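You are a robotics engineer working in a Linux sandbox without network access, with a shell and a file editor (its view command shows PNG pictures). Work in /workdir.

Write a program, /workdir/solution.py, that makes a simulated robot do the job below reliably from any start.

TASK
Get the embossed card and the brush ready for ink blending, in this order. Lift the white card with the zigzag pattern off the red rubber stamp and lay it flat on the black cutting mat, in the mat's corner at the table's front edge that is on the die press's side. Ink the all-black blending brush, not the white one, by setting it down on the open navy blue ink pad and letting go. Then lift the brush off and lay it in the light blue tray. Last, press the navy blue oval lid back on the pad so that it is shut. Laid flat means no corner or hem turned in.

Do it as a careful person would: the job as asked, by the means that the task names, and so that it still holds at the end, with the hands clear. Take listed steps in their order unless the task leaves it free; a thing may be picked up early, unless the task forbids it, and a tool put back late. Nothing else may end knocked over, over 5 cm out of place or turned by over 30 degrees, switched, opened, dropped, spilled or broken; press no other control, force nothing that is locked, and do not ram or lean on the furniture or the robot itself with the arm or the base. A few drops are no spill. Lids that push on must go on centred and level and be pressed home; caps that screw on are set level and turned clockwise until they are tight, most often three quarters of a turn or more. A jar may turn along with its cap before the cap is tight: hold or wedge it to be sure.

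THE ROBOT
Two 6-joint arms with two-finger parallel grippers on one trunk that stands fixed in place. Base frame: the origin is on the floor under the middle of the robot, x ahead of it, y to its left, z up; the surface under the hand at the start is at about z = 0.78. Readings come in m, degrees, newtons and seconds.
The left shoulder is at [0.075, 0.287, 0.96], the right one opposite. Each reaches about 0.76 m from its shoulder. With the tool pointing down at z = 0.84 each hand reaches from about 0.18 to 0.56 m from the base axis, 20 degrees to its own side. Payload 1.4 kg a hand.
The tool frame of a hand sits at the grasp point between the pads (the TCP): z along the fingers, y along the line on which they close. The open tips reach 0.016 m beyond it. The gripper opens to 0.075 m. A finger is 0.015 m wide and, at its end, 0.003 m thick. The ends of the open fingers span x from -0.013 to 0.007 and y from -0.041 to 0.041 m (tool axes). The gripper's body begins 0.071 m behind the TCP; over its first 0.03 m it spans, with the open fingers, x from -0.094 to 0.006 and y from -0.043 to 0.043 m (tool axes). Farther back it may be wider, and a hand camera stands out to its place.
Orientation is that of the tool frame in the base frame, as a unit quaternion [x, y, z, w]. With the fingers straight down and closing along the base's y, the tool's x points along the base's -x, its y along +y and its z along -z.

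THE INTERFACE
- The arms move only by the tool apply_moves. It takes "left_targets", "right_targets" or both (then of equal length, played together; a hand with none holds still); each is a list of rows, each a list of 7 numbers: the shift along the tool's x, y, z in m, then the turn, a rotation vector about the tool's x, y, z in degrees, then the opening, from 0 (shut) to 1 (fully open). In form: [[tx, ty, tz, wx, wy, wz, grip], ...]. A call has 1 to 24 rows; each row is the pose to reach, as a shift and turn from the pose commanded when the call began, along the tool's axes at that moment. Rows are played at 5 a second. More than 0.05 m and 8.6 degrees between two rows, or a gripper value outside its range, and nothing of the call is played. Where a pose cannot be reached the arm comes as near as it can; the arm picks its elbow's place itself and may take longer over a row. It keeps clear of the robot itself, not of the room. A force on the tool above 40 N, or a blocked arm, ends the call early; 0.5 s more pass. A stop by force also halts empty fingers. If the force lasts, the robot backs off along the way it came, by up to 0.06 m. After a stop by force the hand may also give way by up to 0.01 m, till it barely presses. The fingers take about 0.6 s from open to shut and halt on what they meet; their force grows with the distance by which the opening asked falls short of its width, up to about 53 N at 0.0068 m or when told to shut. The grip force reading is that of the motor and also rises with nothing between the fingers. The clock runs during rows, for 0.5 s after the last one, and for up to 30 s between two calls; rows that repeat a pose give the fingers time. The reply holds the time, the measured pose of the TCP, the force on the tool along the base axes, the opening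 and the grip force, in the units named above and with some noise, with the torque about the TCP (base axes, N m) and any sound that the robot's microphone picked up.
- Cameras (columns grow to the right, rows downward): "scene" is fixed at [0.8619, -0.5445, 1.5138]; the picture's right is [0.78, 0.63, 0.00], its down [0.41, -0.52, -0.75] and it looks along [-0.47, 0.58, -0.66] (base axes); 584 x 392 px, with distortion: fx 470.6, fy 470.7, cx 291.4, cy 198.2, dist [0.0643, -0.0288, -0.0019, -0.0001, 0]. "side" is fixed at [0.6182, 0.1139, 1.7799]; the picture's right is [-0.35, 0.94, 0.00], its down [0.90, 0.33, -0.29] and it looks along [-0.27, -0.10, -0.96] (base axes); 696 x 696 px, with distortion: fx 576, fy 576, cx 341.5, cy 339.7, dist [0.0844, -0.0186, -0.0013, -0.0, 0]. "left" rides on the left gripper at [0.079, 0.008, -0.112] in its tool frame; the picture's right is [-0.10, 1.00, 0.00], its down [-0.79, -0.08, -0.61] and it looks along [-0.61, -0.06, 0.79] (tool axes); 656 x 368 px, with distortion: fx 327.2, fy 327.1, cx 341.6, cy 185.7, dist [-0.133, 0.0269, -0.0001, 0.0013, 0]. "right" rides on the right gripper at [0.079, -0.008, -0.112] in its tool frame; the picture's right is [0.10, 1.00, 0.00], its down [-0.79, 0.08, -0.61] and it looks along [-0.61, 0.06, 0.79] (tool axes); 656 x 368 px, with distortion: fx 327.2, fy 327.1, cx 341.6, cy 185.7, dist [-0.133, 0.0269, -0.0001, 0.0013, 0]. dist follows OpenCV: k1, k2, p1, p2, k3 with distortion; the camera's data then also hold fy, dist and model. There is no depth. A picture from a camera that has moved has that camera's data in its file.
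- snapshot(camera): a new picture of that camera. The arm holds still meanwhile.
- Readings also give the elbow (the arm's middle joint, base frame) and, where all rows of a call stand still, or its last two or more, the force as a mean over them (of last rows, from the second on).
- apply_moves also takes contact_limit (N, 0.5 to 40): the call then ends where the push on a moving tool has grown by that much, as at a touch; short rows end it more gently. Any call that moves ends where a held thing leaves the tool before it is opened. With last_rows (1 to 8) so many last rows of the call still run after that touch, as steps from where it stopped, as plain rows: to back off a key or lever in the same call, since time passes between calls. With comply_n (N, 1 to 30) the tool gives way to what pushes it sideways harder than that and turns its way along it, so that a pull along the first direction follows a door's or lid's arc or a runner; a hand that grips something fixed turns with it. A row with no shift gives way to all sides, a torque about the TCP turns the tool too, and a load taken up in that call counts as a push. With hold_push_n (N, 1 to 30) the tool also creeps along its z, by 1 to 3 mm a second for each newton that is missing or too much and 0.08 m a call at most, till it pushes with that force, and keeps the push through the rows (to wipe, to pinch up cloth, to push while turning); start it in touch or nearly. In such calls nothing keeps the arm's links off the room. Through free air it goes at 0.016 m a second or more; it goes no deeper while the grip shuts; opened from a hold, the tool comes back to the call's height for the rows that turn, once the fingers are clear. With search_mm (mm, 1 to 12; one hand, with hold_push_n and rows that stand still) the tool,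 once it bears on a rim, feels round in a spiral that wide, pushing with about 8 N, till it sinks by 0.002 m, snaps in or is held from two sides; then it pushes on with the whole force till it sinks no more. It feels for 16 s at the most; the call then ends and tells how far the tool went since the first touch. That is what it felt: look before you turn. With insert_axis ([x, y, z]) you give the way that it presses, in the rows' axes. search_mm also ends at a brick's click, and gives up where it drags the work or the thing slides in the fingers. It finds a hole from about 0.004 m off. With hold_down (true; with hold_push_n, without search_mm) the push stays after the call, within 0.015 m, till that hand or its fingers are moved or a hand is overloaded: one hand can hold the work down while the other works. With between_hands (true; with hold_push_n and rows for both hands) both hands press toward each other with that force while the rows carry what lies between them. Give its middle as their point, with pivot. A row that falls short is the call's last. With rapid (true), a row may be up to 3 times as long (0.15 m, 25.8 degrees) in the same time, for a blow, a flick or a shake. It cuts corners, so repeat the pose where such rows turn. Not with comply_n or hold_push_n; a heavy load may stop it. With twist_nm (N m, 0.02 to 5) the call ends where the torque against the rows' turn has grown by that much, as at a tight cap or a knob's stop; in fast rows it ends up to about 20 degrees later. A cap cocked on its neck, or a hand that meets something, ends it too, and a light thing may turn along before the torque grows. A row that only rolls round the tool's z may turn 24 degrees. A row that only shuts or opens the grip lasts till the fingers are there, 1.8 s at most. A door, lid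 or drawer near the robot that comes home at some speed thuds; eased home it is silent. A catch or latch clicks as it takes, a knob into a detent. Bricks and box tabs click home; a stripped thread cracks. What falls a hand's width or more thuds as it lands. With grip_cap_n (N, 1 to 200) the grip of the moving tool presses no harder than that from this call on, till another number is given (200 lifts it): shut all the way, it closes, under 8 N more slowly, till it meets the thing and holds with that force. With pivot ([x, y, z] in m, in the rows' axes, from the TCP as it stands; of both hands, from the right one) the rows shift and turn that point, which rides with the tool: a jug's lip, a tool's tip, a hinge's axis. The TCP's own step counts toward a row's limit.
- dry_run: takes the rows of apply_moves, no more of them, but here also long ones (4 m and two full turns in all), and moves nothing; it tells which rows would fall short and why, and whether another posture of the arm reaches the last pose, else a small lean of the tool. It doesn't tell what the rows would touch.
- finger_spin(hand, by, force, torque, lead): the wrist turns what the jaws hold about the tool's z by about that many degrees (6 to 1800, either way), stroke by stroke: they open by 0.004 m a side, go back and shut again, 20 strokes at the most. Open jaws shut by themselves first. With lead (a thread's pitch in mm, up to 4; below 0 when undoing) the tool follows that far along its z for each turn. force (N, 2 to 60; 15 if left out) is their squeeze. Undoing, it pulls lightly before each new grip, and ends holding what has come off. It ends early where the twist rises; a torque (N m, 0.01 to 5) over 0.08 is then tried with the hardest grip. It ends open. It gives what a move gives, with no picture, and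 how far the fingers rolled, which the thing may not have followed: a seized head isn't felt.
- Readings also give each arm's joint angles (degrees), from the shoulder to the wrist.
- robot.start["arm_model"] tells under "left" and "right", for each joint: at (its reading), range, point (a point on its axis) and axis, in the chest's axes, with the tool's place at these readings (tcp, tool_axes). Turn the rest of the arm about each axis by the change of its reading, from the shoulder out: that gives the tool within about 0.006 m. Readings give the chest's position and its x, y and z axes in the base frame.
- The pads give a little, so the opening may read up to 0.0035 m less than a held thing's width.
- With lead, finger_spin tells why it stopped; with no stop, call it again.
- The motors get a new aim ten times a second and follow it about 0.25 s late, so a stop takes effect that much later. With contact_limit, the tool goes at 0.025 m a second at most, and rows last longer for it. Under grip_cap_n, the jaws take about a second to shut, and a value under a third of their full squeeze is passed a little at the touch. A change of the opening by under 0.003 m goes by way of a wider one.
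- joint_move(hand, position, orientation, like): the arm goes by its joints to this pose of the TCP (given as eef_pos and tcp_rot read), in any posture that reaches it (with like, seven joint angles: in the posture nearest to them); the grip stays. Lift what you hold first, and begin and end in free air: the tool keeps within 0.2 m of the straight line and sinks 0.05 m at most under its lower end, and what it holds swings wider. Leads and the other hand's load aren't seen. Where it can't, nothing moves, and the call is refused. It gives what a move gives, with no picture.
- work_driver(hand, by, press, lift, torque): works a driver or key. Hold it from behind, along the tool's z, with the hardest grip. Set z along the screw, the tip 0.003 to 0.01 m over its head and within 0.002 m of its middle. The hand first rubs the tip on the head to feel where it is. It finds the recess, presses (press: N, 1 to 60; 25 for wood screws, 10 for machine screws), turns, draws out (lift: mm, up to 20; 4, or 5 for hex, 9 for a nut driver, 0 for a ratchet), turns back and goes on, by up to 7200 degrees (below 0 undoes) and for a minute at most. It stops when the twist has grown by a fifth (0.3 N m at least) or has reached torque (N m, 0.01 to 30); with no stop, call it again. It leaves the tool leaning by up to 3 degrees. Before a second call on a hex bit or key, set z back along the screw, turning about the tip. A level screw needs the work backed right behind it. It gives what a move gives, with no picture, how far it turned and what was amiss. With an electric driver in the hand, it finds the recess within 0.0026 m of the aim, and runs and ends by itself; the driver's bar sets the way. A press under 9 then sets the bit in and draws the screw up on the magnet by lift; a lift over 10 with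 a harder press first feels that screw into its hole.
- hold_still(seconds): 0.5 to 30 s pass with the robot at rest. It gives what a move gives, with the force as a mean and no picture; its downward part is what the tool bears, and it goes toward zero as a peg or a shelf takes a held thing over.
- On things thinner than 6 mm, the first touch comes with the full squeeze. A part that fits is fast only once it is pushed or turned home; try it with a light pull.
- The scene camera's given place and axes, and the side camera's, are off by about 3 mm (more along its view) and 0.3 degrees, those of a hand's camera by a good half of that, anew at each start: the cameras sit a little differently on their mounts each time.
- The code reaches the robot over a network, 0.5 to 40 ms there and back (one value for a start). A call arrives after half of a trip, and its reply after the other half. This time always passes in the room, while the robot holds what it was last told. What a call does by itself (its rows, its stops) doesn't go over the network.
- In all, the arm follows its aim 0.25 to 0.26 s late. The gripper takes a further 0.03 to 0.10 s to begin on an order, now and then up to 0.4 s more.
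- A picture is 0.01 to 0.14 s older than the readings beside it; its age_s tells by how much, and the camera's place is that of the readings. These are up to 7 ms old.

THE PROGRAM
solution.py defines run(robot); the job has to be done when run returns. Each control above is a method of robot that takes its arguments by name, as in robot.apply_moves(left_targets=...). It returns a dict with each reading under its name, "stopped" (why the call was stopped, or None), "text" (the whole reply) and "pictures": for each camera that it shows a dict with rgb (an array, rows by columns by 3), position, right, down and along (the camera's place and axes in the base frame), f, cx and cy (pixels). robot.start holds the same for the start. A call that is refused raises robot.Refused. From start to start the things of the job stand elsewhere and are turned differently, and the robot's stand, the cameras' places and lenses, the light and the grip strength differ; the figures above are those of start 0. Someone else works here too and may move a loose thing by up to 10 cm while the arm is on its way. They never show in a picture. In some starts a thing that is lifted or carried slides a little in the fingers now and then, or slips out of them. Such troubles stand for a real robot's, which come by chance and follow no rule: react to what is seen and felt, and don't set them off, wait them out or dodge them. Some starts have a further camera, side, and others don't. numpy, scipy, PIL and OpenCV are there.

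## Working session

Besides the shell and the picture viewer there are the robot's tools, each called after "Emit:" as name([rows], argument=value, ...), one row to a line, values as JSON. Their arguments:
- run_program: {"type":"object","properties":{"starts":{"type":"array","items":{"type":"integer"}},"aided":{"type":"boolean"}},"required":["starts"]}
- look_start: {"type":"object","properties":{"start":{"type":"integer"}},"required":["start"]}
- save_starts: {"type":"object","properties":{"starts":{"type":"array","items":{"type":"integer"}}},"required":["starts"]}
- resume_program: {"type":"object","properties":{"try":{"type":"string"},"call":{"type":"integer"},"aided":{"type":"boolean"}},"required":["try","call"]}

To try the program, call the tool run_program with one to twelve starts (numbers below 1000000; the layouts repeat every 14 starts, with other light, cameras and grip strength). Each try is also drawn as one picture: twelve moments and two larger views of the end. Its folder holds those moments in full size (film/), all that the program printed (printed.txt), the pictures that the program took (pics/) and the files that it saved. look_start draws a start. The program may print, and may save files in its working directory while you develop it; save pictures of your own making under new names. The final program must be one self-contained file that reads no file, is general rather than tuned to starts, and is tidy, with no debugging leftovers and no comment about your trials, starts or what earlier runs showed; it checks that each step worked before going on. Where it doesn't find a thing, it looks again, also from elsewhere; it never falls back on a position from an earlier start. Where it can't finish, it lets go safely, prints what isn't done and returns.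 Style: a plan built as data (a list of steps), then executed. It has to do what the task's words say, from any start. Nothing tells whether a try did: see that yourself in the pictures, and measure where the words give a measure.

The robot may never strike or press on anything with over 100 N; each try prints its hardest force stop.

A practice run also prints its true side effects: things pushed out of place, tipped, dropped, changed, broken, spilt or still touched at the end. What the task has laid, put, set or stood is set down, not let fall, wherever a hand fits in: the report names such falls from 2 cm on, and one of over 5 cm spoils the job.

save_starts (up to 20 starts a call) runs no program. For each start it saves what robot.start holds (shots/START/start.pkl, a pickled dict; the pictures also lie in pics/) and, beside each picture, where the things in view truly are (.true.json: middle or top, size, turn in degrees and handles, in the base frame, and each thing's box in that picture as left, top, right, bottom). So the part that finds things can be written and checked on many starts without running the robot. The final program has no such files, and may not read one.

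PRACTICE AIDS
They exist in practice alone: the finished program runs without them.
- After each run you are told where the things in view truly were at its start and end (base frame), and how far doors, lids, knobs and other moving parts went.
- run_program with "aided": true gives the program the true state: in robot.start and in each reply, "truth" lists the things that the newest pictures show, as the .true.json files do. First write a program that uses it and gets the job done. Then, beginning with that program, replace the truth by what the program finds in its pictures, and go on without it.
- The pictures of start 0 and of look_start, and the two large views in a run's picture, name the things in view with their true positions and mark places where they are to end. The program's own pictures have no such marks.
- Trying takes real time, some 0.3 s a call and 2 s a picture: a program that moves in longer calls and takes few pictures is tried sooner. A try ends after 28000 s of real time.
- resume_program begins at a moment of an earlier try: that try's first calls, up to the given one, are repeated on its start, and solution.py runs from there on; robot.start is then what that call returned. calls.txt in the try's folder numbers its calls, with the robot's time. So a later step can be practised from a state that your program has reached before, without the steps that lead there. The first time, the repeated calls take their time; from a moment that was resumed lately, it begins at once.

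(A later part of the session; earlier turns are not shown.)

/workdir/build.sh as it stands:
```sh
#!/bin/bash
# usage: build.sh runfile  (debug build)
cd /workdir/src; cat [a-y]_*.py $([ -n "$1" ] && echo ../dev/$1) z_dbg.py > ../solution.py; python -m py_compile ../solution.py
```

```bash
cd /workdir; cat src/e_bench.py src/f_card.py
```

```text
# ---------------------------------------------------------------------------- finding things

def viewpoint(spot, turn, z=TRAVEL_Z):
    """The pose with these tool axes, at this height, from which the hand's camera sees a spot well."""
    camera, way = turn @ [0.079, 0, -0.112], turn @ [-0.45, 0, 0.89]
    return pose(turn, spot - camera - way * (spot[2] - z - camera[2]) / way[2])


def viewpoints(arm, spot, slopes_and_rolls):
    poses = (viewpoint(spot, slanted(arm.heading(spot), slope * DEG, roll * DEG * arm.outward))
             for slope, roll in slopes_and_rolls)
    return (T for T in poses if arm.reaches(T))


GRID_VIEWS = [(85, 0), (80, -60), (65, 0), (80, 60), (55, 80), (55, -60), (52, 0), (42, 80)]
CLOSE_VIEWS = [(90, 90), (90, -45), (90, 0), (75, 95), (75, -95), (60, 95), (60, -95), (45, 95),
               (45, -95), (33, 95), (33, -95)]


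class Bench:
    """What is known of the things on the table, and the ways of finding out more."""

    def __init__(self, robot):
        self.body = Body(robot)
        self.places = {}
        self.doubted = set()        # things that a close look did not find where they were thought to be
        self.calibrated = set()
        self.grid = None            # the mat as first seen: the frame that the arms calibrate in
        self.press_side = None      # 1 if the die press is left of the mat, -1 if right

    def resting(self, thing, T):
        """The pose in which a thing lies at this place, given what is under it."""
        def over(support, point=(0, 0, 0)):
            known = support in self.places
            return apply(inverse(self.places[support]) @ T, point)[:2] if known else np.ones(2)

        level = flat(*T[:2, 3], TABLE_Z, yaw_of(T))
        if thing is CARD and np.abs(over(STAMP)).max() < STAMP_SIZE / 2:
            return shift(z=STAMP_Z - TABLE_Z) @ level
        if thing is BRUSH and np.linalg.norm(over(PAD, (BRUSH_HEEL, 0, 0)) / FELT_SIZE) < 0.55:
            return level @ shift(BRUSH_HEEL, 0, FELT_HEIGHT) @ ON_ITS_HEEL
        if thing is BRUSH and (np.abs(over(TRAY)) < TRAY_INSIDE / 2).all():
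            return shift(z=TRAY_FLOOR) @ level
        if thing is LID and np.linalg.norm(over(PAD)) < 0.02:
            return shift(z=LID_SEAT) @ level
        return shift(z=MAT_Z - TABLE_Z) @ level if thing in (CARD, STAMP) else level

    def wide_views(self, fixed_first=True):
        """Sets of pictures of the whole table: from the fixed cameras, then from each hand."""
        for source in [None] * fixed_first + self.body.arms + [None] * (not fixed_first):
            for arm in self.body.arms:
                arm.park()
            yield self.body.overview() if source is None else self.sweep(source)

    def sweep(self, arm):
        views, arm.opening = [], FULL_OPENING
        for heading, slope in ((45, 70), (5, 70), (0, 95), (-50, 95), (-45, 70)):
            turn = slanted(arm.outward * heading * DEG, slope * DEG, 0)
            ahead = rot_z(arm.outward * heading * DEG)[:2, 0]
            arm.travel(pose(turn, np.r_[arm.shoulder[:2] + 0.29 * ahead, TABLE_Z + 0.21]))
            views.append(arm.look())
        return views

    def find(self, thing):
        """Where a thing is; if that is not known, it is looked for all over its part of the table."""
        if thing in self.places:
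            return self.places[thing]
        if thing is MAT:
            around, reach = shift(0.7, 0, TABLE_Z), (0.25, 0.7)
        elif thing in (CARD, STAMP):
            around, reach = shift(z=0.004) @ self.find(MAT), np.array(MAT_SIZE) / 2 + 0.02
        else:
            around, reach = shift(0.39, 0, TABLE_Z), (0.23, 0.6)
        for views in self.wide_views(thing not in self.doubted):
            sightings = [self.spot(view, thing, around, reach) for view in views]
            sightings = [s for s in sightings if s]
            if sightings:
                self.places[thing] = max(sightings, key=lambda s: s[1])[0]
                return self.places[thing]
        raise StepFailed(f"the {thing.name} is not to be seen")

    def spot(self, view, thing, around, reach):
        """Search one picture for a thing: its pose and how sure that is, or None."""
        T, score = search([view], thing, around, reach)
        TRACE('   search', thing.name, round(score, 2))
        return self.confirm(view, thing, T) if score > UNSEEN + 0.25 * thing.enough else None

    def confirm(self, view, thing, T):
        """Fit a thing that is expected near a pose: its pose and how sure that is, or None."""
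        pixels = thing.grain * 3 * view.focal / np.linalg.norm((view.pose - T)[:3, 3])
        first = int(np.clip(pixels, 5, 24))
        T, matched, in_sight = fit([view], thing, self.resting(thing, T), reaches=(first, first // 2 + 1, 4))
        TRACE('   fit', thing.name, round(matched, 2), round(in_sight, 2), ERR(thing, T))
        return (T, matched * in_sight ** 0.5) if matched > thing.enough and in_sight > 0.33 else None

    def measure(self, arm, thing, view=None):
        """Look for a thing with the hand's camera, from where the hand is. Gives how far it was off."""
        view, before = view or arm.look(), self.places[thing]
        sighting = self.confirm(view, thing, before)
        if not sighting or sighting[1] < 0.7:
            moved = self.spot(view, thing, flat(*before[:3, 3], 0), 0.14)
            sighting = max(filter(None, (sighting, moved)), key=lambda s: s[1], default=None)
        if not sighting:
            return None
        T = sighting[0]
        turned = yaw_of(T) - yaw_of(before)
        self.places[thing] = T @ pose(rot_z(wrap(turned, thing.period) - turned))
        return apart(T, before)

    def inspect(self, arm, thing, turn=None):
        """Go and measure a thing from close by, trying other sides if need be. Gives the picture."""
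        spot = self.find(thing)[:3, 3]
        self.prepare(arm)
        first = [] if turn is None else [T for T in [viewpoint(spot, turn)] if arm.reaches(T)]
        for goal in chain(first, islice(viewpoints(arm, spot, CLOSE_VIEWS), 2)):
            arm.rise()
            arm.opening = FULL_OPENING
            arm.travel(goal)
            view = arm.look()
            if self.measure(arm, thing, view) is not None:
                return view
        del self.places[thing]
        self.doubted ^= {thing}
        raise StepFailed(f"the {thing.name} is not where it was seen before")

    def prepare(self, arm):
        """Clear the way for an arm; before its first job, let it learn its error from the grid."""
        self.body.other(arm).park()
        if arm in self.calibrated:
            return
        spot = apply(self.grid, [0.07 - MAT_SIZE[0] / 2, arm.outward * (MAT_SIZE[1] / 2 - 0.08), 0])
        arm.opening = FULL_OPENING
        for goal in islice(viewpoints(arm, spot, GRID_VIEWS), 5):
            arm.travel(goal)
            arm.look(self.grid)
        self.calibrated.add(arm)


def find_mat(bench):
    mat = bench.find(MAT)
    if mat[:2, 0] @ mat[:2, 3] < 0:
        mat = mat @ pose(rot_z(np.pi))      # its x then points away from the table's front edge
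    bench.places[MAT], bench.grid = mat, shift(z=MAT_Z - TABLE_Z) @ mat


def find_press_side(bench):
    """The die press is the one large green thing beside the mat."""
    areas = {1: 0, -1: 0}                   # square centimetres
    for views in bench.wide_views():
        for side, view in product(areas, views):
            spots = np.meshgrid(np.arange(-0.5, 0.35, 0.01), side * np.arange(0.33, 1, 0.01), 0.04)
            pixels = view.project(apply(bench.grid, np.stack(spots, -1)[:, :, 0]))
            like, free = view.sample(GREEN(*view.hsv), pixels)
            areas[side] = max(areas[side], ndimage.binary_opening(free & (like > 0.5), np.ones((3, 3))).sum())
        side = max(areas, key=areas.get)
        if areas[side] > 75 + areas[-side]:
            bench.press_side = side
            return
    raise StepFailed("the die press is not to be seen")


# ---------------------------------------------------------------------------- the card

CARD_MARGIN = 0.03          # from the mat's two edges
SCOOP_OPENING, SCOOP_SLOPE, SCOOP_DEPTH = 0.03, 24 * DEG, 0.013
LAYING_SLOPE, LAYING_HEIGHT = 35 * DEG, 0.025
CARD_CORNERS = box(*(np.outer(CARD_SIZE, (-0.5, 0.5))), (0,))


def card_goal(bench):
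    inset = (np.array(MAT_SIZE) - CARD_SIZE[::-1]) / 2 - CARD_MARGIN
    return bench.places[MAT] @ flat(-inset[0], bench.press_side * inset[1], MAT_Z - TABLE_Z, np.pi / 2)


def card_arm(bench):
    return min(bench.body.arms, key=lambda arm: arm.distance(card_goal(bench)[:3, 3]))


def on_stamp(bench, points):
    """How far inside the stamp's outline these points lie."""
    return STAMP_SIZE / 2 - np.abs(apply(inverse(bench.places[STAMP]), points)[..., :2]).max(-1)


def sideways(lip, roll, slope, opening, ahead=0.0, z=MAT_Z):
    """The hand on its side, pointing along the x of `lip`, its lower fingertip there at height z."""
    turn = slanted(yaw_of(lip), slope, roll)
    tip = [0, -np.sign(turn[2, 1]) * (opening / 2 + 0.003), TIP]
    return pose(turn, np.r_[apply(lip, [ahead, 0, 0])[:2], z] - turn @ tip)


@dataclass
class Scoop:
    pull: np.ndarray        # the shift that makes the card overhang the stamp enough
    lip: np.ndarray         # where and which way a finger goes under it, in the card's frame
    roll: float
    goal: np.ndarray        # the card's pose as laid


def plan_scoop(bench, arm):
    card, corner = bench.places[CARD], card_goal(bench)
    toward = np.r_[(corner - card)[:2, 3] / apart(corner, card), 0]
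    end, edge = np.where(toward @ card[:3, :2] > 0, 1, -1)
    hand = hand_points(SCOOP_OPENING)
    lips = [(0, flat(end * (CARD_SIZE[0] / 2 - 0.028), edge * CARD_SIZE[1] / 2, 0, -edge * np.pi / 2)),
            (60, flat(end * CARD_SIZE[0] / 2, edge * (CARD_SIZE[1] / 2 - 0.028), 0, (end + 1) * np.pi / 2))]
    options = product(lips, (0, 10, -10, 20, -20, 30, -30), (1, -1), (0, 10, -10, 25, -25, 50, -50, 90))
    for (_, lip), skew, side, askew in sorted(options, key=lambda o: o[0][0] + abs(o[1]) - 20 * o[2] + 1.5 * abs(o[3])):
        lip, roll = lip @ pose(rot_z(skew * DEG)), side * bench.press_side * np.pi / 2
        under = sideways(card @ lip, roll, SCOOP_SLOPE, SCOOP_OPENING, SCOOP_DEPTH)
        low = apply(under, hand)
        low = low[low[:, 2] < STAMP_Z + 0.003]
        pulls = (by * toward for by in np.arange(0, 0.2, 0.004))
        pull = next((p for p in pulls if on_stamp(bench, low + p).max() < -0.007), None)
        if pull is None or on_stamp(bench, card[:3, 3] + pull) < 0.005:
            continue
        goal = corner @ pose(rot_z(askew * DEG))
        if (goal @ lip)[:2, 0] @ (goal[:2, 3] - arm.shoulder[:2]) < 0:
            goal = goal @ pose(rot_z(np.pi))
        before = sideways(card @ lip, roll, SCOOP_SLOPE, SCOOP_OPENING, -0.015)
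        laid = sideways(goal @ lip, roll, LAYING_SLOPE, 0, z=MAT_Z + LAYING_HEIGHT)
        if arm.reaches(shift(*pull) @ under, shift(*pull) @ before, laid, laid @ shift(z=-0.035), margin=DEG):
            TRACE('scoop plan', pull.round(3), skew, side, askew)
            return Scoop(pull, lip, roll, goal)
    return None


def stroke(arm, start, end):
    """Put the fingertips down on the card, draw it along and lift them off."""
    arm.travel(shift(z=0.03) @ start)
    arm.settle(shift(z=0.012) @ start, 0.0015, tries=3)
    arm.settle(start, 0.0015, tries=3)
    way = difference(end, start)
    count = int(max(np.hypot(*way[:2]) / 0.0125, abs(way[5]) / (6 * DEG))) + 1
    for i in range(1, count + 1):
        arm.settle(shift(z=-0.001) @ between(start, end, i / count), tries=1)
    arm.move(shift(z=0.04) @ end, pace=0.01)


def pull_card(bench, arm, pull):
    """Draw the card along with one fingertip, set down ahead of its middle so that it trails."""
    card = bench.places[CARD]
    touch = card[:3, 3] + 0.026 * pull / np.linalg.norm(pull)
    lip, roll = flat(*touch, arm.heading(touch)), bench.press_side * np.pi / 2
    for slope, margin in product((40, 33, 27), (4, 0)):
        start = sideways(lip, roll, slope * DEG, 0.02, z=card[2, 3] - 0.001)
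        if arm.reaches(start, shift(z=0.03) @ start, shift(*pull) @ start, margin=margin * DEG):
            arm.opening = 0.02
            return stroke(arm, start, shift(*pull) @ start)
    raise StepFailed("the card is out of reach")


def slide_card(bench, arm, goal):
    """Shift and turn the card toward a pose under two fingertips."""
    card = bench.places[CARD]
    turn = np.clip(wrap(yaw_of(goal) - yaw_of(card), np.pi), -40 * DEG, 40 * DEG)
    heading = arm.heading((card + goal)[:3, 3] / 2)
    for slope in (85, 75, 65, 57, 50):
        axes = [slanted(heading + part * turn, slope * DEG, 0) for part in (-0.5, 0.5)]
        start, end = (pose(a, T[:3, 3] - [0, 0, 0.001] - a @ [0.005, 0, TIP]) for a, T in zip(axes, (card, goal)))
        if arm.reaches(start, end, shift(z=0.04) @ start, shift(z=0.04) @ end, margin=2 * DEG):
            arm.opening = 0.045
            return stroke(arm, start, end)
    pull_card(bench, arm, np.r_[(goal - card)[:2, 3] * min(1, 0.1 / apart(goal, card)), 0])


def look_at_card(bench, arm):
    bench.find(STAMP)
    bench.measure(arm, STAMP, bench.inspect(arm, CARD))


def scoop_card(bench, arm, scoop):
    """Slip the lower finger under the card's overhang and pinch it."""
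    def hand(ahead, height):
        return sideways(bench.places[CARD] @ scoop.lip, scoop.roll, SCOOP_SLOPE, SCOOP_OPENING,
                        ahead, MAT_Z + height)

    arm.opening = SCOOP_OPENING
    arm.travel(hand(-0.015, 0.05))
    off = bench.measure(arm, CARD)
    if off is not None and off > 0.012:
        raise StepFailed("the card has been moved")
    arm.settle(hand(-0.012, 0.012), 0.0015, tries=3)
    arm.settle(hand(-0.010, -0.001), 0.001, tries=4)
    for ahead in np.linspace(-0.003, SCOOP_DEPTH, 4):
        arm.settle(hand(ahead, -0.001), 0.001, tries=2)
    width = arm.grip(0, grip_cap_n=200)
    TRACE('card width', width, ERR(CARD, bench.places[CARD]))
    if width < 0.0004:
        arm.release(SCOOP_OPENING)
        raise StepFailed("the fingers closed on nothing")
    arm.taken_at = hand(SCOOP_DEPTH, 0.001), SCOOP_OPENING


def lay_card(bench, arm, scoop):
    """Carry the pinched card low over the mat, set its far edge down, then the near one."""
    start, end = bench.places[CARD] @ scoop.lip, scoop.goal @ scoop.lip
    hang = apply(inverse(scoop.lip), CARD_CORNERS)[:, 0].max() * np.sin(SCOOP_SLOPE)

    def hand(lip, slope=SCOOP_SLOPE, z=STAMP_Z + hang + 0.012):
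        return sideways(lip, scoop.roll, slope, 0, SCOOP_DEPTH, z)

    arm.settle(hand(start), 0.004, tries=2)
    TRACE('lifted', ERR(CARD, bench.places[CARD], arm))
    halfway = pose(between(start, end, 0.75)[:3, :3], between(start, end, 0.3)[:3, 3])
    arm.move(hand(halfway), hand(end), pace=0.012)
    bench.places[CARD] = scoop.goal
    TRACE('over', ERR(CARD, scoop.goal, arm))
    arm.settle(hand(end, z=MAT_Z + hang - 0.005), 0.002, tries=2)
    arm.settle(hand(end, LAYING_SLOPE, MAT_Z + LAYING_HEIGHT), 0.002, tries=3)
    TRACE('down', ERR(CARD, scoop.goal, arm))
    for opening in (0.012, 0.026):
        arm.grip(opening)
        TRACE('open', ERR(CARD, scoop.goal, arm))
    arm.release(0.04)


def move_card(bench):
    """Lift the card off the stamp into the corner. One that is off the stamp is left to be slid."""
    arm = card_arm(bench)
    for _ in range(5):
        look_at_card(bench, arm)
        if on_stamp(bench, bench.places[CARD][:3, 3]) < 0:
            return
        scoop = plan_scoop(bench, arm)
        if scoop is None:
            way = (card_goal(bench) - bench.places[CARD])[:2, 3]
            pull_card(bench, arm, np.r_[0.03 * way / np.linalg.norm(way), 0])
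        elif scoop.pull.any():
            pull_card(bench, arm, scoop.pull * (1 + 0.007 / np.linalg.norm(scoop.pull)))
        else:
            scoop_card(bench, arm, scoop)
            return lay_card(bench, arm, scoop)
    raise StepFailed("the card does not come to overhang the stamp")


def square_card(bench):
    """Check that the card lies flat in the corner, and slide it there if it does not."""
    arm = card_arm(bench)
    for _ in range(6):
        view = bench.inspect(arm, CARD)
        mat, matched, _ = fit([view], MAT, bench.places[MAT], ON_LEVEL * [1, 1, 1, 1, 1, 0.02], (24, 10, 4))
        TRACE('mat', matched, ERR(MAT, mat))
        if matched > 0.5:
            bench.places[MAT] = mat
        goal = card_goal(bench)
        corners = apply(inverse(goal) @ bench.places[CARD], CARD_CORNERS)
        TRACE('card beyond', (np.abs(corners[:, :2]) - CARD_SIZE / 2).max())
        if (np.abs(corners[:, :2]) < CARD_SIZE / 2 + 0.011).all():
            return
        slide_card(bench, arm, goal)
    raise StepFailed("the card does not lie in the corner")
```

```bash
cd /workdir; cat src/g_carry.py src/h_plan.py src/z_dbg.py
```

```text
# ---------------------------------------------------------------------------- the brush and the lid

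CARRY_Z = TABLE_Z + 0.036       # of a carried thing's foot: over the tray's rim, yet no long fall


@dataclass
class Handling:
    """How a thing is held: from above, the fingers closing across its length."""
    thing: Thing
    point: tuple        # the point of it that comes between the fingers
    depth: float        # how far the fingertips reach beyond that point
    opening: float
    widths: tuple       # what the gripper may read when it holds the thing
    squeeze: float
    leans: range        # the directions, in degrees from its length, in which the hand may lean

    def grasps(self):
        """Tool poses in the thing's frame, each with a cost."""
        leans = [(0, 0)] + list(product((10, 20, 30), self.leans))
        for (lean, way), flip in product(leans, (0, 1)):
            turn = rot(rot_z(way * DEG)[:, 1] * lean * DEG) @ rot_z(flip * np.pi) @ DOWN
            yield lean / 10 + 0.3 * (1 - flip), pose(turn, self.point) @ shift(z=self.depth - TIP)


BRUSH_HANDLING = Handling(BRUSH, (0.011, 0, 0.020), 0.011, 0.036, (0.002, 0.02), 200, range(0, 360, 45))
LID_HANDLING = Handling(LID, (0, 0, 0.007), 0.004, FULL_OPENING, (0.06, 0.072), 25, range(0, 360, 180))


def brush_on_pad(pad):
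    """Poses, with costs, that put the bristles on the felt's middle and the handle along the pad."""
    return [(abs(askew) / 12, pad @ flat(0, 0, FELT_HEIGHT, (askew + end) * DEG) @ shift(0.004) @ ON_ITS_HEEL)
            for askew in (0, 15, -15, 30, -30, 50, -50, 75, -75) for end in (0, 180)]


def brush_in_tray(tray):
    return [(cost, tray @ flat(0, 0, TRAY_FLOOR, (sign * askew + end) * DEG))
            for askew, cost in ((27, 0), (15, 1), (37, 1.5), (4, 2)) for sign in (1, -1) for end in (0, 180)]


def lid_on_pad(pad):
    return [(0, pad @ flat(0, 0, LID_SEAT, end)) for end in (0, np.pi)]


def aloft(T):
    return flat(*T[:2, 3], CARRY_Z, yaw_of(T))


def can_handle(arm, T, grasp, margin=0.0):
    """Whether the arm can hold a thing in this pose and over it, the hand's bulk well off the table."""
    bulk = apply(T @ grasp, OPEN_HAND[OPEN_HAND[:, 2] < -0.04])
    return bulk[:, 2].min() > TABLE_Z + 0.027 and arm.reaches(aloft(T) @ grasp, T @ grasp, margin=margin)


def choose_grasp(bench, handling, targets):
    """The arm, grasp and target that make the easiest transfer."""
    source = bench.places[handling.thing]
    for margin in (6 * DEG, DEG):
        options = [(cost + extra + 10 * max(0, arm.distance(source[:3, 3]) - 0.45, arm.distance(T[:3, 3]) - 0.45),
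                    arm, grasp, T) for arm in bench.body.arms for cost, grasp in handling.grasps()
                   if can_handle(arm, source, grasp, margin) for extra, T in targets]
        for _, arm, grasp, target in sorted(options, key=lambda option: option[0]):
            if can_handle(arm, target, grasp, margin):
                TRACE('grasp', arm.side, round(_, 2), margin / DEG, grasp[:3, 2].round(2), grasp[0, 0].round(1))
                return arm, grasp, target
    raise StepFailed(f"no arm can take the {handling.thing.name} to its place")


def pick_up(bench, arm, handling, grasp):
    thing = handling.thing
    bench.inspect(arm, thing, (bench.places[thing] @ grasp)[:3, :3])
    arm.opening = handling.opening
    arm.travel(shift(z=0.035) @ bench.places[thing] @ grasp)
    arm.settle(shift(z=0.02) @ bench.places[thing] @ grasp, 0.0015, tries=3)
    off = bench.measure(arm, thing)
    if off is None or off > 0.012:
        raise StepFailed(f"the {thing.name} is not under the hand")
    goal = bench.places[thing] @ grasp
    arm.settle(shift(z=0.013) @ goal, 0.001, tries=5)
    arm.settle(shift(z=0.006) @ goal, 0.0015, tries=2)
    if arm.settle(goal, 0.001, tries=4)[2] < -0.005 and thing is LID:
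        raise StepFailed("a finger came down on the lid")
    width = arm.grip(0, grip_cap_n=handling.squeeze)
    TRACE('width', width)
    if not handling.widths[0] < width < handling.widths[1]:
        arm.release(handling.opening)
        raise StepFailed(f"the fingers missed the {thing.name}")
    arm.taken_at = goal, handling.opening
    arm.settle(shift(z=0.012) @ goal, tries=1)
    arm.settle(aloft(bench.places[thing]) @ grasp, 0.003, tries=2)


def carry(bench, arm, handling, grasp, goal):
    """Take the held thing level and low to a pose, turning the way the wrist can and off the mat."""
    start = arm.tool() @ inverse(grasp)
    halfway = arm.chain((arm.joints() + arm.aim(goal @ grasp)) / 2)[0] @ inverse(grasp)
    local = inverse(bench.places[MAT]) @ flat(*(start + goal)[:2, 3] / 2, CARRY_Z, yaw_of(halfway))
    if apart(start, goal) > 0.15:
        local[0, 3] = min(local[0, 3], -MAT_SIZE[0] / 2 - 0.11)
    halfway = bench.places[MAT] @ local @ grasp
    try:
        if arm.reaches(halfway):
            arm.move(halfway, goal @ grasp, pace=0.015)
        else:
            arm.swing(goal @ grasp, pace=0.015)
    finally:
        bench.places[handling.thing] = bench.resting(handling.thing, arm.tool() @ inverse(grasp))


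def grasp_as_seen(arm, handling, grasp, view):
    """The grasp as it is now: the thing may have slid in the fingers."""
    if not handling.widths[0] < arm.reading("width") < handling.widths[1] + 0.004:
        raise StepFailed(f"the {handling.thing.name} has slipped out")
    tool = arm.tool()
    T, matched, _ = fit([view], handling.thing, tool @ inverse(grasp), IN_HAND, (24, 12, 6, 4))
    if handling.thing is LID:
        T, matched, _ = fit([view], LID_RING, T, IN_HAND, (7, 4))
    TRACE('in hand', round(matched, 2), ERR(handling.thing, T), 'change', (difference(inverse(tool) @ T, inverse(grasp)) * [1000, 1000, 1000, 57, 57, 57]).round(1))
    return inverse(T) @ tool if matched > 0.6 else grasp


def sight_target(bench, arm, handling, grasp, base, targets_on, target):
    """With the thing in hand, look past it at where it is to go, and follow if that has moved."""
    for _ in range(4):
        known = bench.places[base]
        aside = [shift(*(aloft(target) @ grasp)[:2, 1] * by) @ aloft(target) for by in (0.08, -0.08)]
        aside.sort(key=lambda T: apply(inverse(bench.places[MAT]), T[:3, 3])[0])
        off = None
        for lookout in [aloft(target)] * (base is TRAY) + aside:
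            if off is None and arm.reaches(lookout @ grasp):
                carry(bench, arm, handling, grasp, lookout)
                off = bench.measure(arm, base)
        if off is None:
            raise StepFailed(f"the {base.name} is not to be seen past the hand")
        if off < 0.003:
            bench.places[base] = between(known, bench.places[base], 0.5)
        ranked = sorted(targets_on(bench.places[base]),
                        key=lambda t: t[0] + 10 * abs(wrap(yaw_of(t[1]) - yaw_of(target))))
        target = next((T for _, T in ranked if can_handle(arm, T, grasp)), None)
        if target is None:
            raise StepFailed(f"the {base.name} is out of reach with this grasp")
        if off < 0.015:
            carry(bench, arm, handling, grasp, aloft(target))
            known, view = bench.places[base], arm.look()
            grasp = grasp_as_seen(arm, handling, grasp, view)
            if (bench.measure(arm, base, view) or 0) < 0.015:
                bench.places[base] = known
                return grasp, target
    raise StepFailed(f"the {base.name} does not stay put")


def transfer(bench, handling, base, targets_on):
    """Pick a thing up, set it down on a base and let go. Gives its pose on the base, as then seen."""
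    thing = handling.thing
    bench.find(thing)
    arm, grasp, target = choose_grasp(bench, handling, targets_on(bench.find(base)))
    if apart(bench.places[thing], target) > 0.06:
        bench.inspect(arm, base, (target @ grasp)[:3, :3])
    pick_up(bench, arm, handling, grasp)
    grasp, target = sight_target(bench, arm, handling, grasp, base, targets_on, target)
    within = 0.0006 if thing is LID else 0.0015
    arm.settle(shift(z=0.011) @ target @ grasp, 2 * within, tries=4)
    grasp = grasp_as_seen(arm, handling, grasp, arm.look())
    bench.places[thing] = target
    arm.settle(shift(z=0.004) @ target @ grasp, within)
    arm.settle(target @ grasp, 2 * within, tries=2)
    TRACE('set', ERR(thing, target, arm), ERR(base, bench.places[base]))
    arm.release(handling.opening)
    view = bench.inspect(arm, thing, (target @ grasp)[:3, :3])
    return arm, view


def ink_brush(bench):
    arm, view = transfer(bench, BRUSH_HANDLING, PAD, brush_on_pad)
    bench.measure(arm, PAD, view)
    heel = apply(inverse(bench.places[PAD]) @ bench.places[BRUSH], [BRUSH_HEEL, 0, 0])
    TRACE('heel', heel)
    if np.hypot(*heel[:2]) > 0.016:
        raise StepFailed("the bristles are not on the middle of the felt")


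def put_brush_away(bench):
    arm, view = transfer(bench, BRUSH_HANDLING, TRAY, brush_in_tray)
    bench.measure(arm, TRAY, view)
    points = apply(inverse(bench.places[TRAY]) @ bench.places[BRUSH], np.vstack(BRUSH.solids))
    TRACE('tray room', (TRAY_INSIDE / 2 - np.abs(points[:, :2])).min())
    if (np.abs(points[:, :2]) > TRAY_INSIDE / 2 + 0.002).any():
        raise StepFailed("the brush does not lie inside the tray")


def press_lid(bench, arm):
    """Push on the lid's middle with the shut fingers, harder and harder, till it snaps home."""
    turn = arm.tool()[:3, :3]
    top = pose(turn, apply(bench.places[LID], [0, 0, LID_HEIGHT])) @ shift(z=-TIP)
    arm.grip(0)
    arm.travel(shift(z=0.03) @ top)
    arm.settle(shift(z=0.005) @ top, 0.001, tries=4)
    start, heard = arm.command, len(bench.body.sounds)
    for depth in np.arange(0.01, 0.11, 0.004):
        arm.play(arm.line_to(shift(z=-depth) @ start, 0.003))
        TRACE('press', round(depth, 3), arm.reading('contact_force'), (arm.tool() - top)[:3, 3].round(4))
        snapped = any("snap" in sound or "click" in sound for sound in bench.body.sounds)
        if arm.reading("contact_force")[2] > (20 if snapped else 31):
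            break
    arm.play(arm.line_to(shift(z=0.03) @ start, 0.01))
    return snapped


def shut_pad(bench):
    bench.body.sounds.clear()
    arm, view = transfer(bench, LID_HANDLING, PAD, lid_on_pad)
    bench.measure(arm, PAD, view)
    if apart(bench.places[LID], bench.places[PAD]) > 0.008:
        raise StepFailed("the lid is not centred on the pad")
    if not press_lid(bench, arm):
        raise StepFailed("the lid did not snap home")


# ---------------------------------------------------------------------------- the plan

@dataclass
class Step:
    """A piece of the job. Its action checks its own result and raises StepFailed if it is amiss."""
    aim: str
    action: Callable
    attempts: int


PLAN = [
    Step("find the cutting mat", find_mat, 2),
    Step("find the die press's side of the mat", find_press_side, 2),
    Step("lift the card off the stamp and lay it on the mat", move_card, 6),
    Step("have the card lie flat in the mat's corner", square_card, 4),
    Step("set the black brush down on the ink pad", ink_brush, 8),
    Step("lay the brush in the tray", put_brush_away, 8),
    Step("press the lid on the ink pad", shut_pad, 8),
]


def on_both_arms(bench, action):
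    for arm in bench.body.arms:
        try:
            action(arm)
        except (StepFailed, bench.body.robot.Refused) as trouble:
            print(f"While getting clear: {trouble}")


def carry_out(bench, step):
    for _ in range(step.attempts):
        try:
            TRACE('STEP', step.aim, bench.body.readings['time_s'])
            step.action(bench)
            return True
        except (StepFailed, bench.body.robot.Refused) as trouble:
            print(f"Trying to {step.aim}: {trouble}")
            TRACE('FAILED', trouble)
            on_both_arms(bench, Arm.recover)
    return False


def run(robot):
    bench = Bench(robot)
    left_to_do = list(PLAN)
    while left_to_do and carry_out(bench, left_to_do[0]):
        left_to_do.pop(0)
    on_both_arms(bench, Arm.park)
    print("Not done: " + "; ".join(step.aim for step in left_to_do) if left_to_do else "All done.")


import pickle, builtins
np.set_printoptions(suppress=True, linewidth=200, precision=4)
_OUT = open('out.txt', 'w')
_N = [0]
def TRACE(*a):
    builtins.print(f'[{_N[0]}]', *a, file=_OUT, flush=True)
class _Spy:
    def __init__(s, r): s._r = r; s.start = r.start; s.Refused = r.Refused; s.truth = {}; s._t(r.start)
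    def _t(s, r):
        for t in r.get('truth', []):
            if t['name'] == 'ink pad lid' and abs(t['size'][0] - 0.098) > 0.003: continue
            if t['name'] in ('blending brush', 'ink pad', 'ink pad lid') and np.hypot(*t['centre'][:2]) > 0.66: continue
            if t['name'] == 'powder tray' and 'top' in t: continue
            s.truth.setdefault(t['name'], {}).update(t)
    def __getattr__(s, n):
        f = getattr(s._r, n)
        def g(**k):
            r = f(**k); _N[0] += 1; s._t(r)
            if n != 'snapshot':
                x = [l for l in r['text'].split('\n') if not l.startswith(('time_s', 'left_', 'right_', 'chest', 'left joints', 'right joints'))]
                if x: TRACE('REPLY', r.get('time_s'), x)
            return r
        return g
def ERR(th, T, arm=None):
    if arm and SPY.truth: arm.look()
    t = SPY.truth.get({BRUSH: 'blending brush', PAD: 'ink pad', LID: 'ink pad lid', TRAY: 'powder tray', CARD: 'zigzag card', MAT: 'cutting mat', STAMP: 'rubber background stamp'}[th])
    s = f'at {T[:3, 3].round(3)} {yaw_of(T) / DEG:.0f}'
    if not t: return s
    if th is CARD:
        c = np.array(t['own_corners']); e = c[3] - c[0] + c[2] - c[1]; G = flat(*c.mean(0) - [0, 0, 0.001], np.arctan2(e[1], e[0])); x = f'z {c[:, 2]}'
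    else:
        G = flat(*t['centre'], t['yaw'] * DEG + (th is MAT) * np.pi / 2); T = T @ shift(z=t['size'][2] / 2 - 0.001 * (th is BRUSH)); x = f"tilt {np.arccos(min(1, T[2, 2])) / DEG:.0f}/{t['tilt']}"
    return f'{s} ERR {((T - G)[:3, 3] * 1000).round(1)} {wrap(yaw_of(T) - yaw_of(G), th.period) / DEG:.1f} {x}'
def _save(v, tag, arm=None):
    d = dict(rgb=v.rgb, focal=v.focal, matrix=v.matrix, dist=v.dist, pose=v.pose, free=np.packbits(v.free), truth={k: dict(t) for k, t in SPY.truth.items()})
    if arm: d.update(tool=arm.tool(), width=arm.reading('width'), error=arm.error, mount=arm.mount)
    d['rgb'] = cv2.imencode('.png', v.rgb)[1]
    pickle.dump(d, open(f'v{_N[0]:03d}_{tag}.pkl', 'wb'))
_look = Arm.look
def _l(self, *a, **k):
    n = len(self.sightings); before = self.tool()
    v = _look(self, *a, **k); _save(v, self.side, self)
    d = difference(self.tool(), before)
    TRACE('look', self.side, self.tool()[:3, 3].round(4), *(('grid', (d[:3] * 1000).round(1), (d[3:] / DEG).round(2), 'off', (self.error[OFFSET] / DEG).round(1), 'mnt', (self.error[MOUNT] * 1000).round(1)) if len(self.sightings) > n else ()))
    return v
Arm.look = _l
_ov = Body.overview
def _o(self):
    vs = _ov(self)
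    for v, n in zip(vs, self.cameras): _save(v, n)
    return vs
Body.overview = _o
_run = run
def run(robot):
    global SPY
    SPY = _Spy(robot)
    try:
        _run(SPY)
    except Exception:
        import traceback; TRACE(traceback.format_exc()); raise
```

```bash
cd /workdir; ./build.sh
```

```text
(no output)
```

Emit:
run_program(starts=[1], aided=true)

```text
start 1: the program ran to its end; ended at 275 s after 222 calls; force stops 0; side effects: none; picture: runs/013_start1/film.png
truly, at the start (base frame, m): zigzag card middle [0.742, 0.069, 0.789], its own corners [[0.654, 0.069, 0.789], [0.72, -0.016, 0.788], [0.831, 0.07, 0.789], [0.764, 0.155, 0.789]], 100% lying open; near left corner of the cutting mat top [0.555, 0.105, 0.782], turned -90.0 degrees; blending brush middle [0.245, 0.132, 0.792], turned -43.0 degrees; ink pad middle [0.401, -0.035, 0.787], turned 96.0 degrees; powder tray top [0.332, -0.323, 0.783], turned -167.0 degrees; ink pad lid middle [0.26, -0.1, 0.786], turned -90.0 degrees; powder tray middle [0.332, -0.323, 0.791], turned -167.0 degrees; heat tool switch middle [0.517, -0.178, 0.838], slid to 0.0 (shut 0.0, open 0.01); heat tool middle [0.546, -0.122, 0.808], turned 62.0 degrees; heat tool stand middle [0.543, -0.129, 0.793], turned to -0.0 degrees (shut 0.0, open 80.0); clear press plate middle [0.485, 0.318, 0.781], turned -88.0 degrees; opal powder jar middle [0.675, -0.218, 0.799], turned -152.0 degrees
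truly, at the end (base frame, m): zigzag card middle [0.557, 0.116, 0.783], its own corners [[0.507, 0.043, 0.783], [0.615, 0.05, 0.783], [0.606, 0.189, 0.783], [0.498, 0.183, 0.783]], 100% lying open; near left corner of the cutting mat top [0.555, 0.105, 0.782], turned -90.0 degrees; blending brush middle [0.332, -0.324, 0.796], turned -140.0 degrees; ink pad middle [0.394, -0.034, 0.787], turned 96.0 degrees; powder tray top [0.332, -0.323, 0.783], turned -167.0 degrees; powder tray middle [0.332, -0.323, 0.791], turned -167.0 degrees; heatproof tile middle [0.508, -0.505, 0.783], turned -90.0 degrees; clear press plate middle [0.485, 0.318, 0.781], turned -88.0 degrees; card offcut middle [0.54, 0.448, 0.78], its own corners [[0.491, 0.448, 0.78], [0.497, 0.425, 0.78], [0.589, 0.448, 0.78], [0.583, 0.471, 0.78]], 100% lying open; heat tool cord middle [0.495, -0.691, 0.785]
truly, parts that move: heat tool switch slides from 0 (shut) to 10 (open) mm: 0 at the start, 0 to 0 on the way, 0 at the end; heat tool stand turns from 0 (shut) to 80 (open) degrees: -0 at the start, -0 to -0 on the way, -0 at the end; die press crank turns from 0 (shut) to 1432 (open) degrees: 0 at the start, 0 to 0 on the way, 0 at the end; press bed slides from 0 (shut) to 270 (open) mm: 0 at the start, 0 to 0 on the way, 0 at the end
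All done.
```

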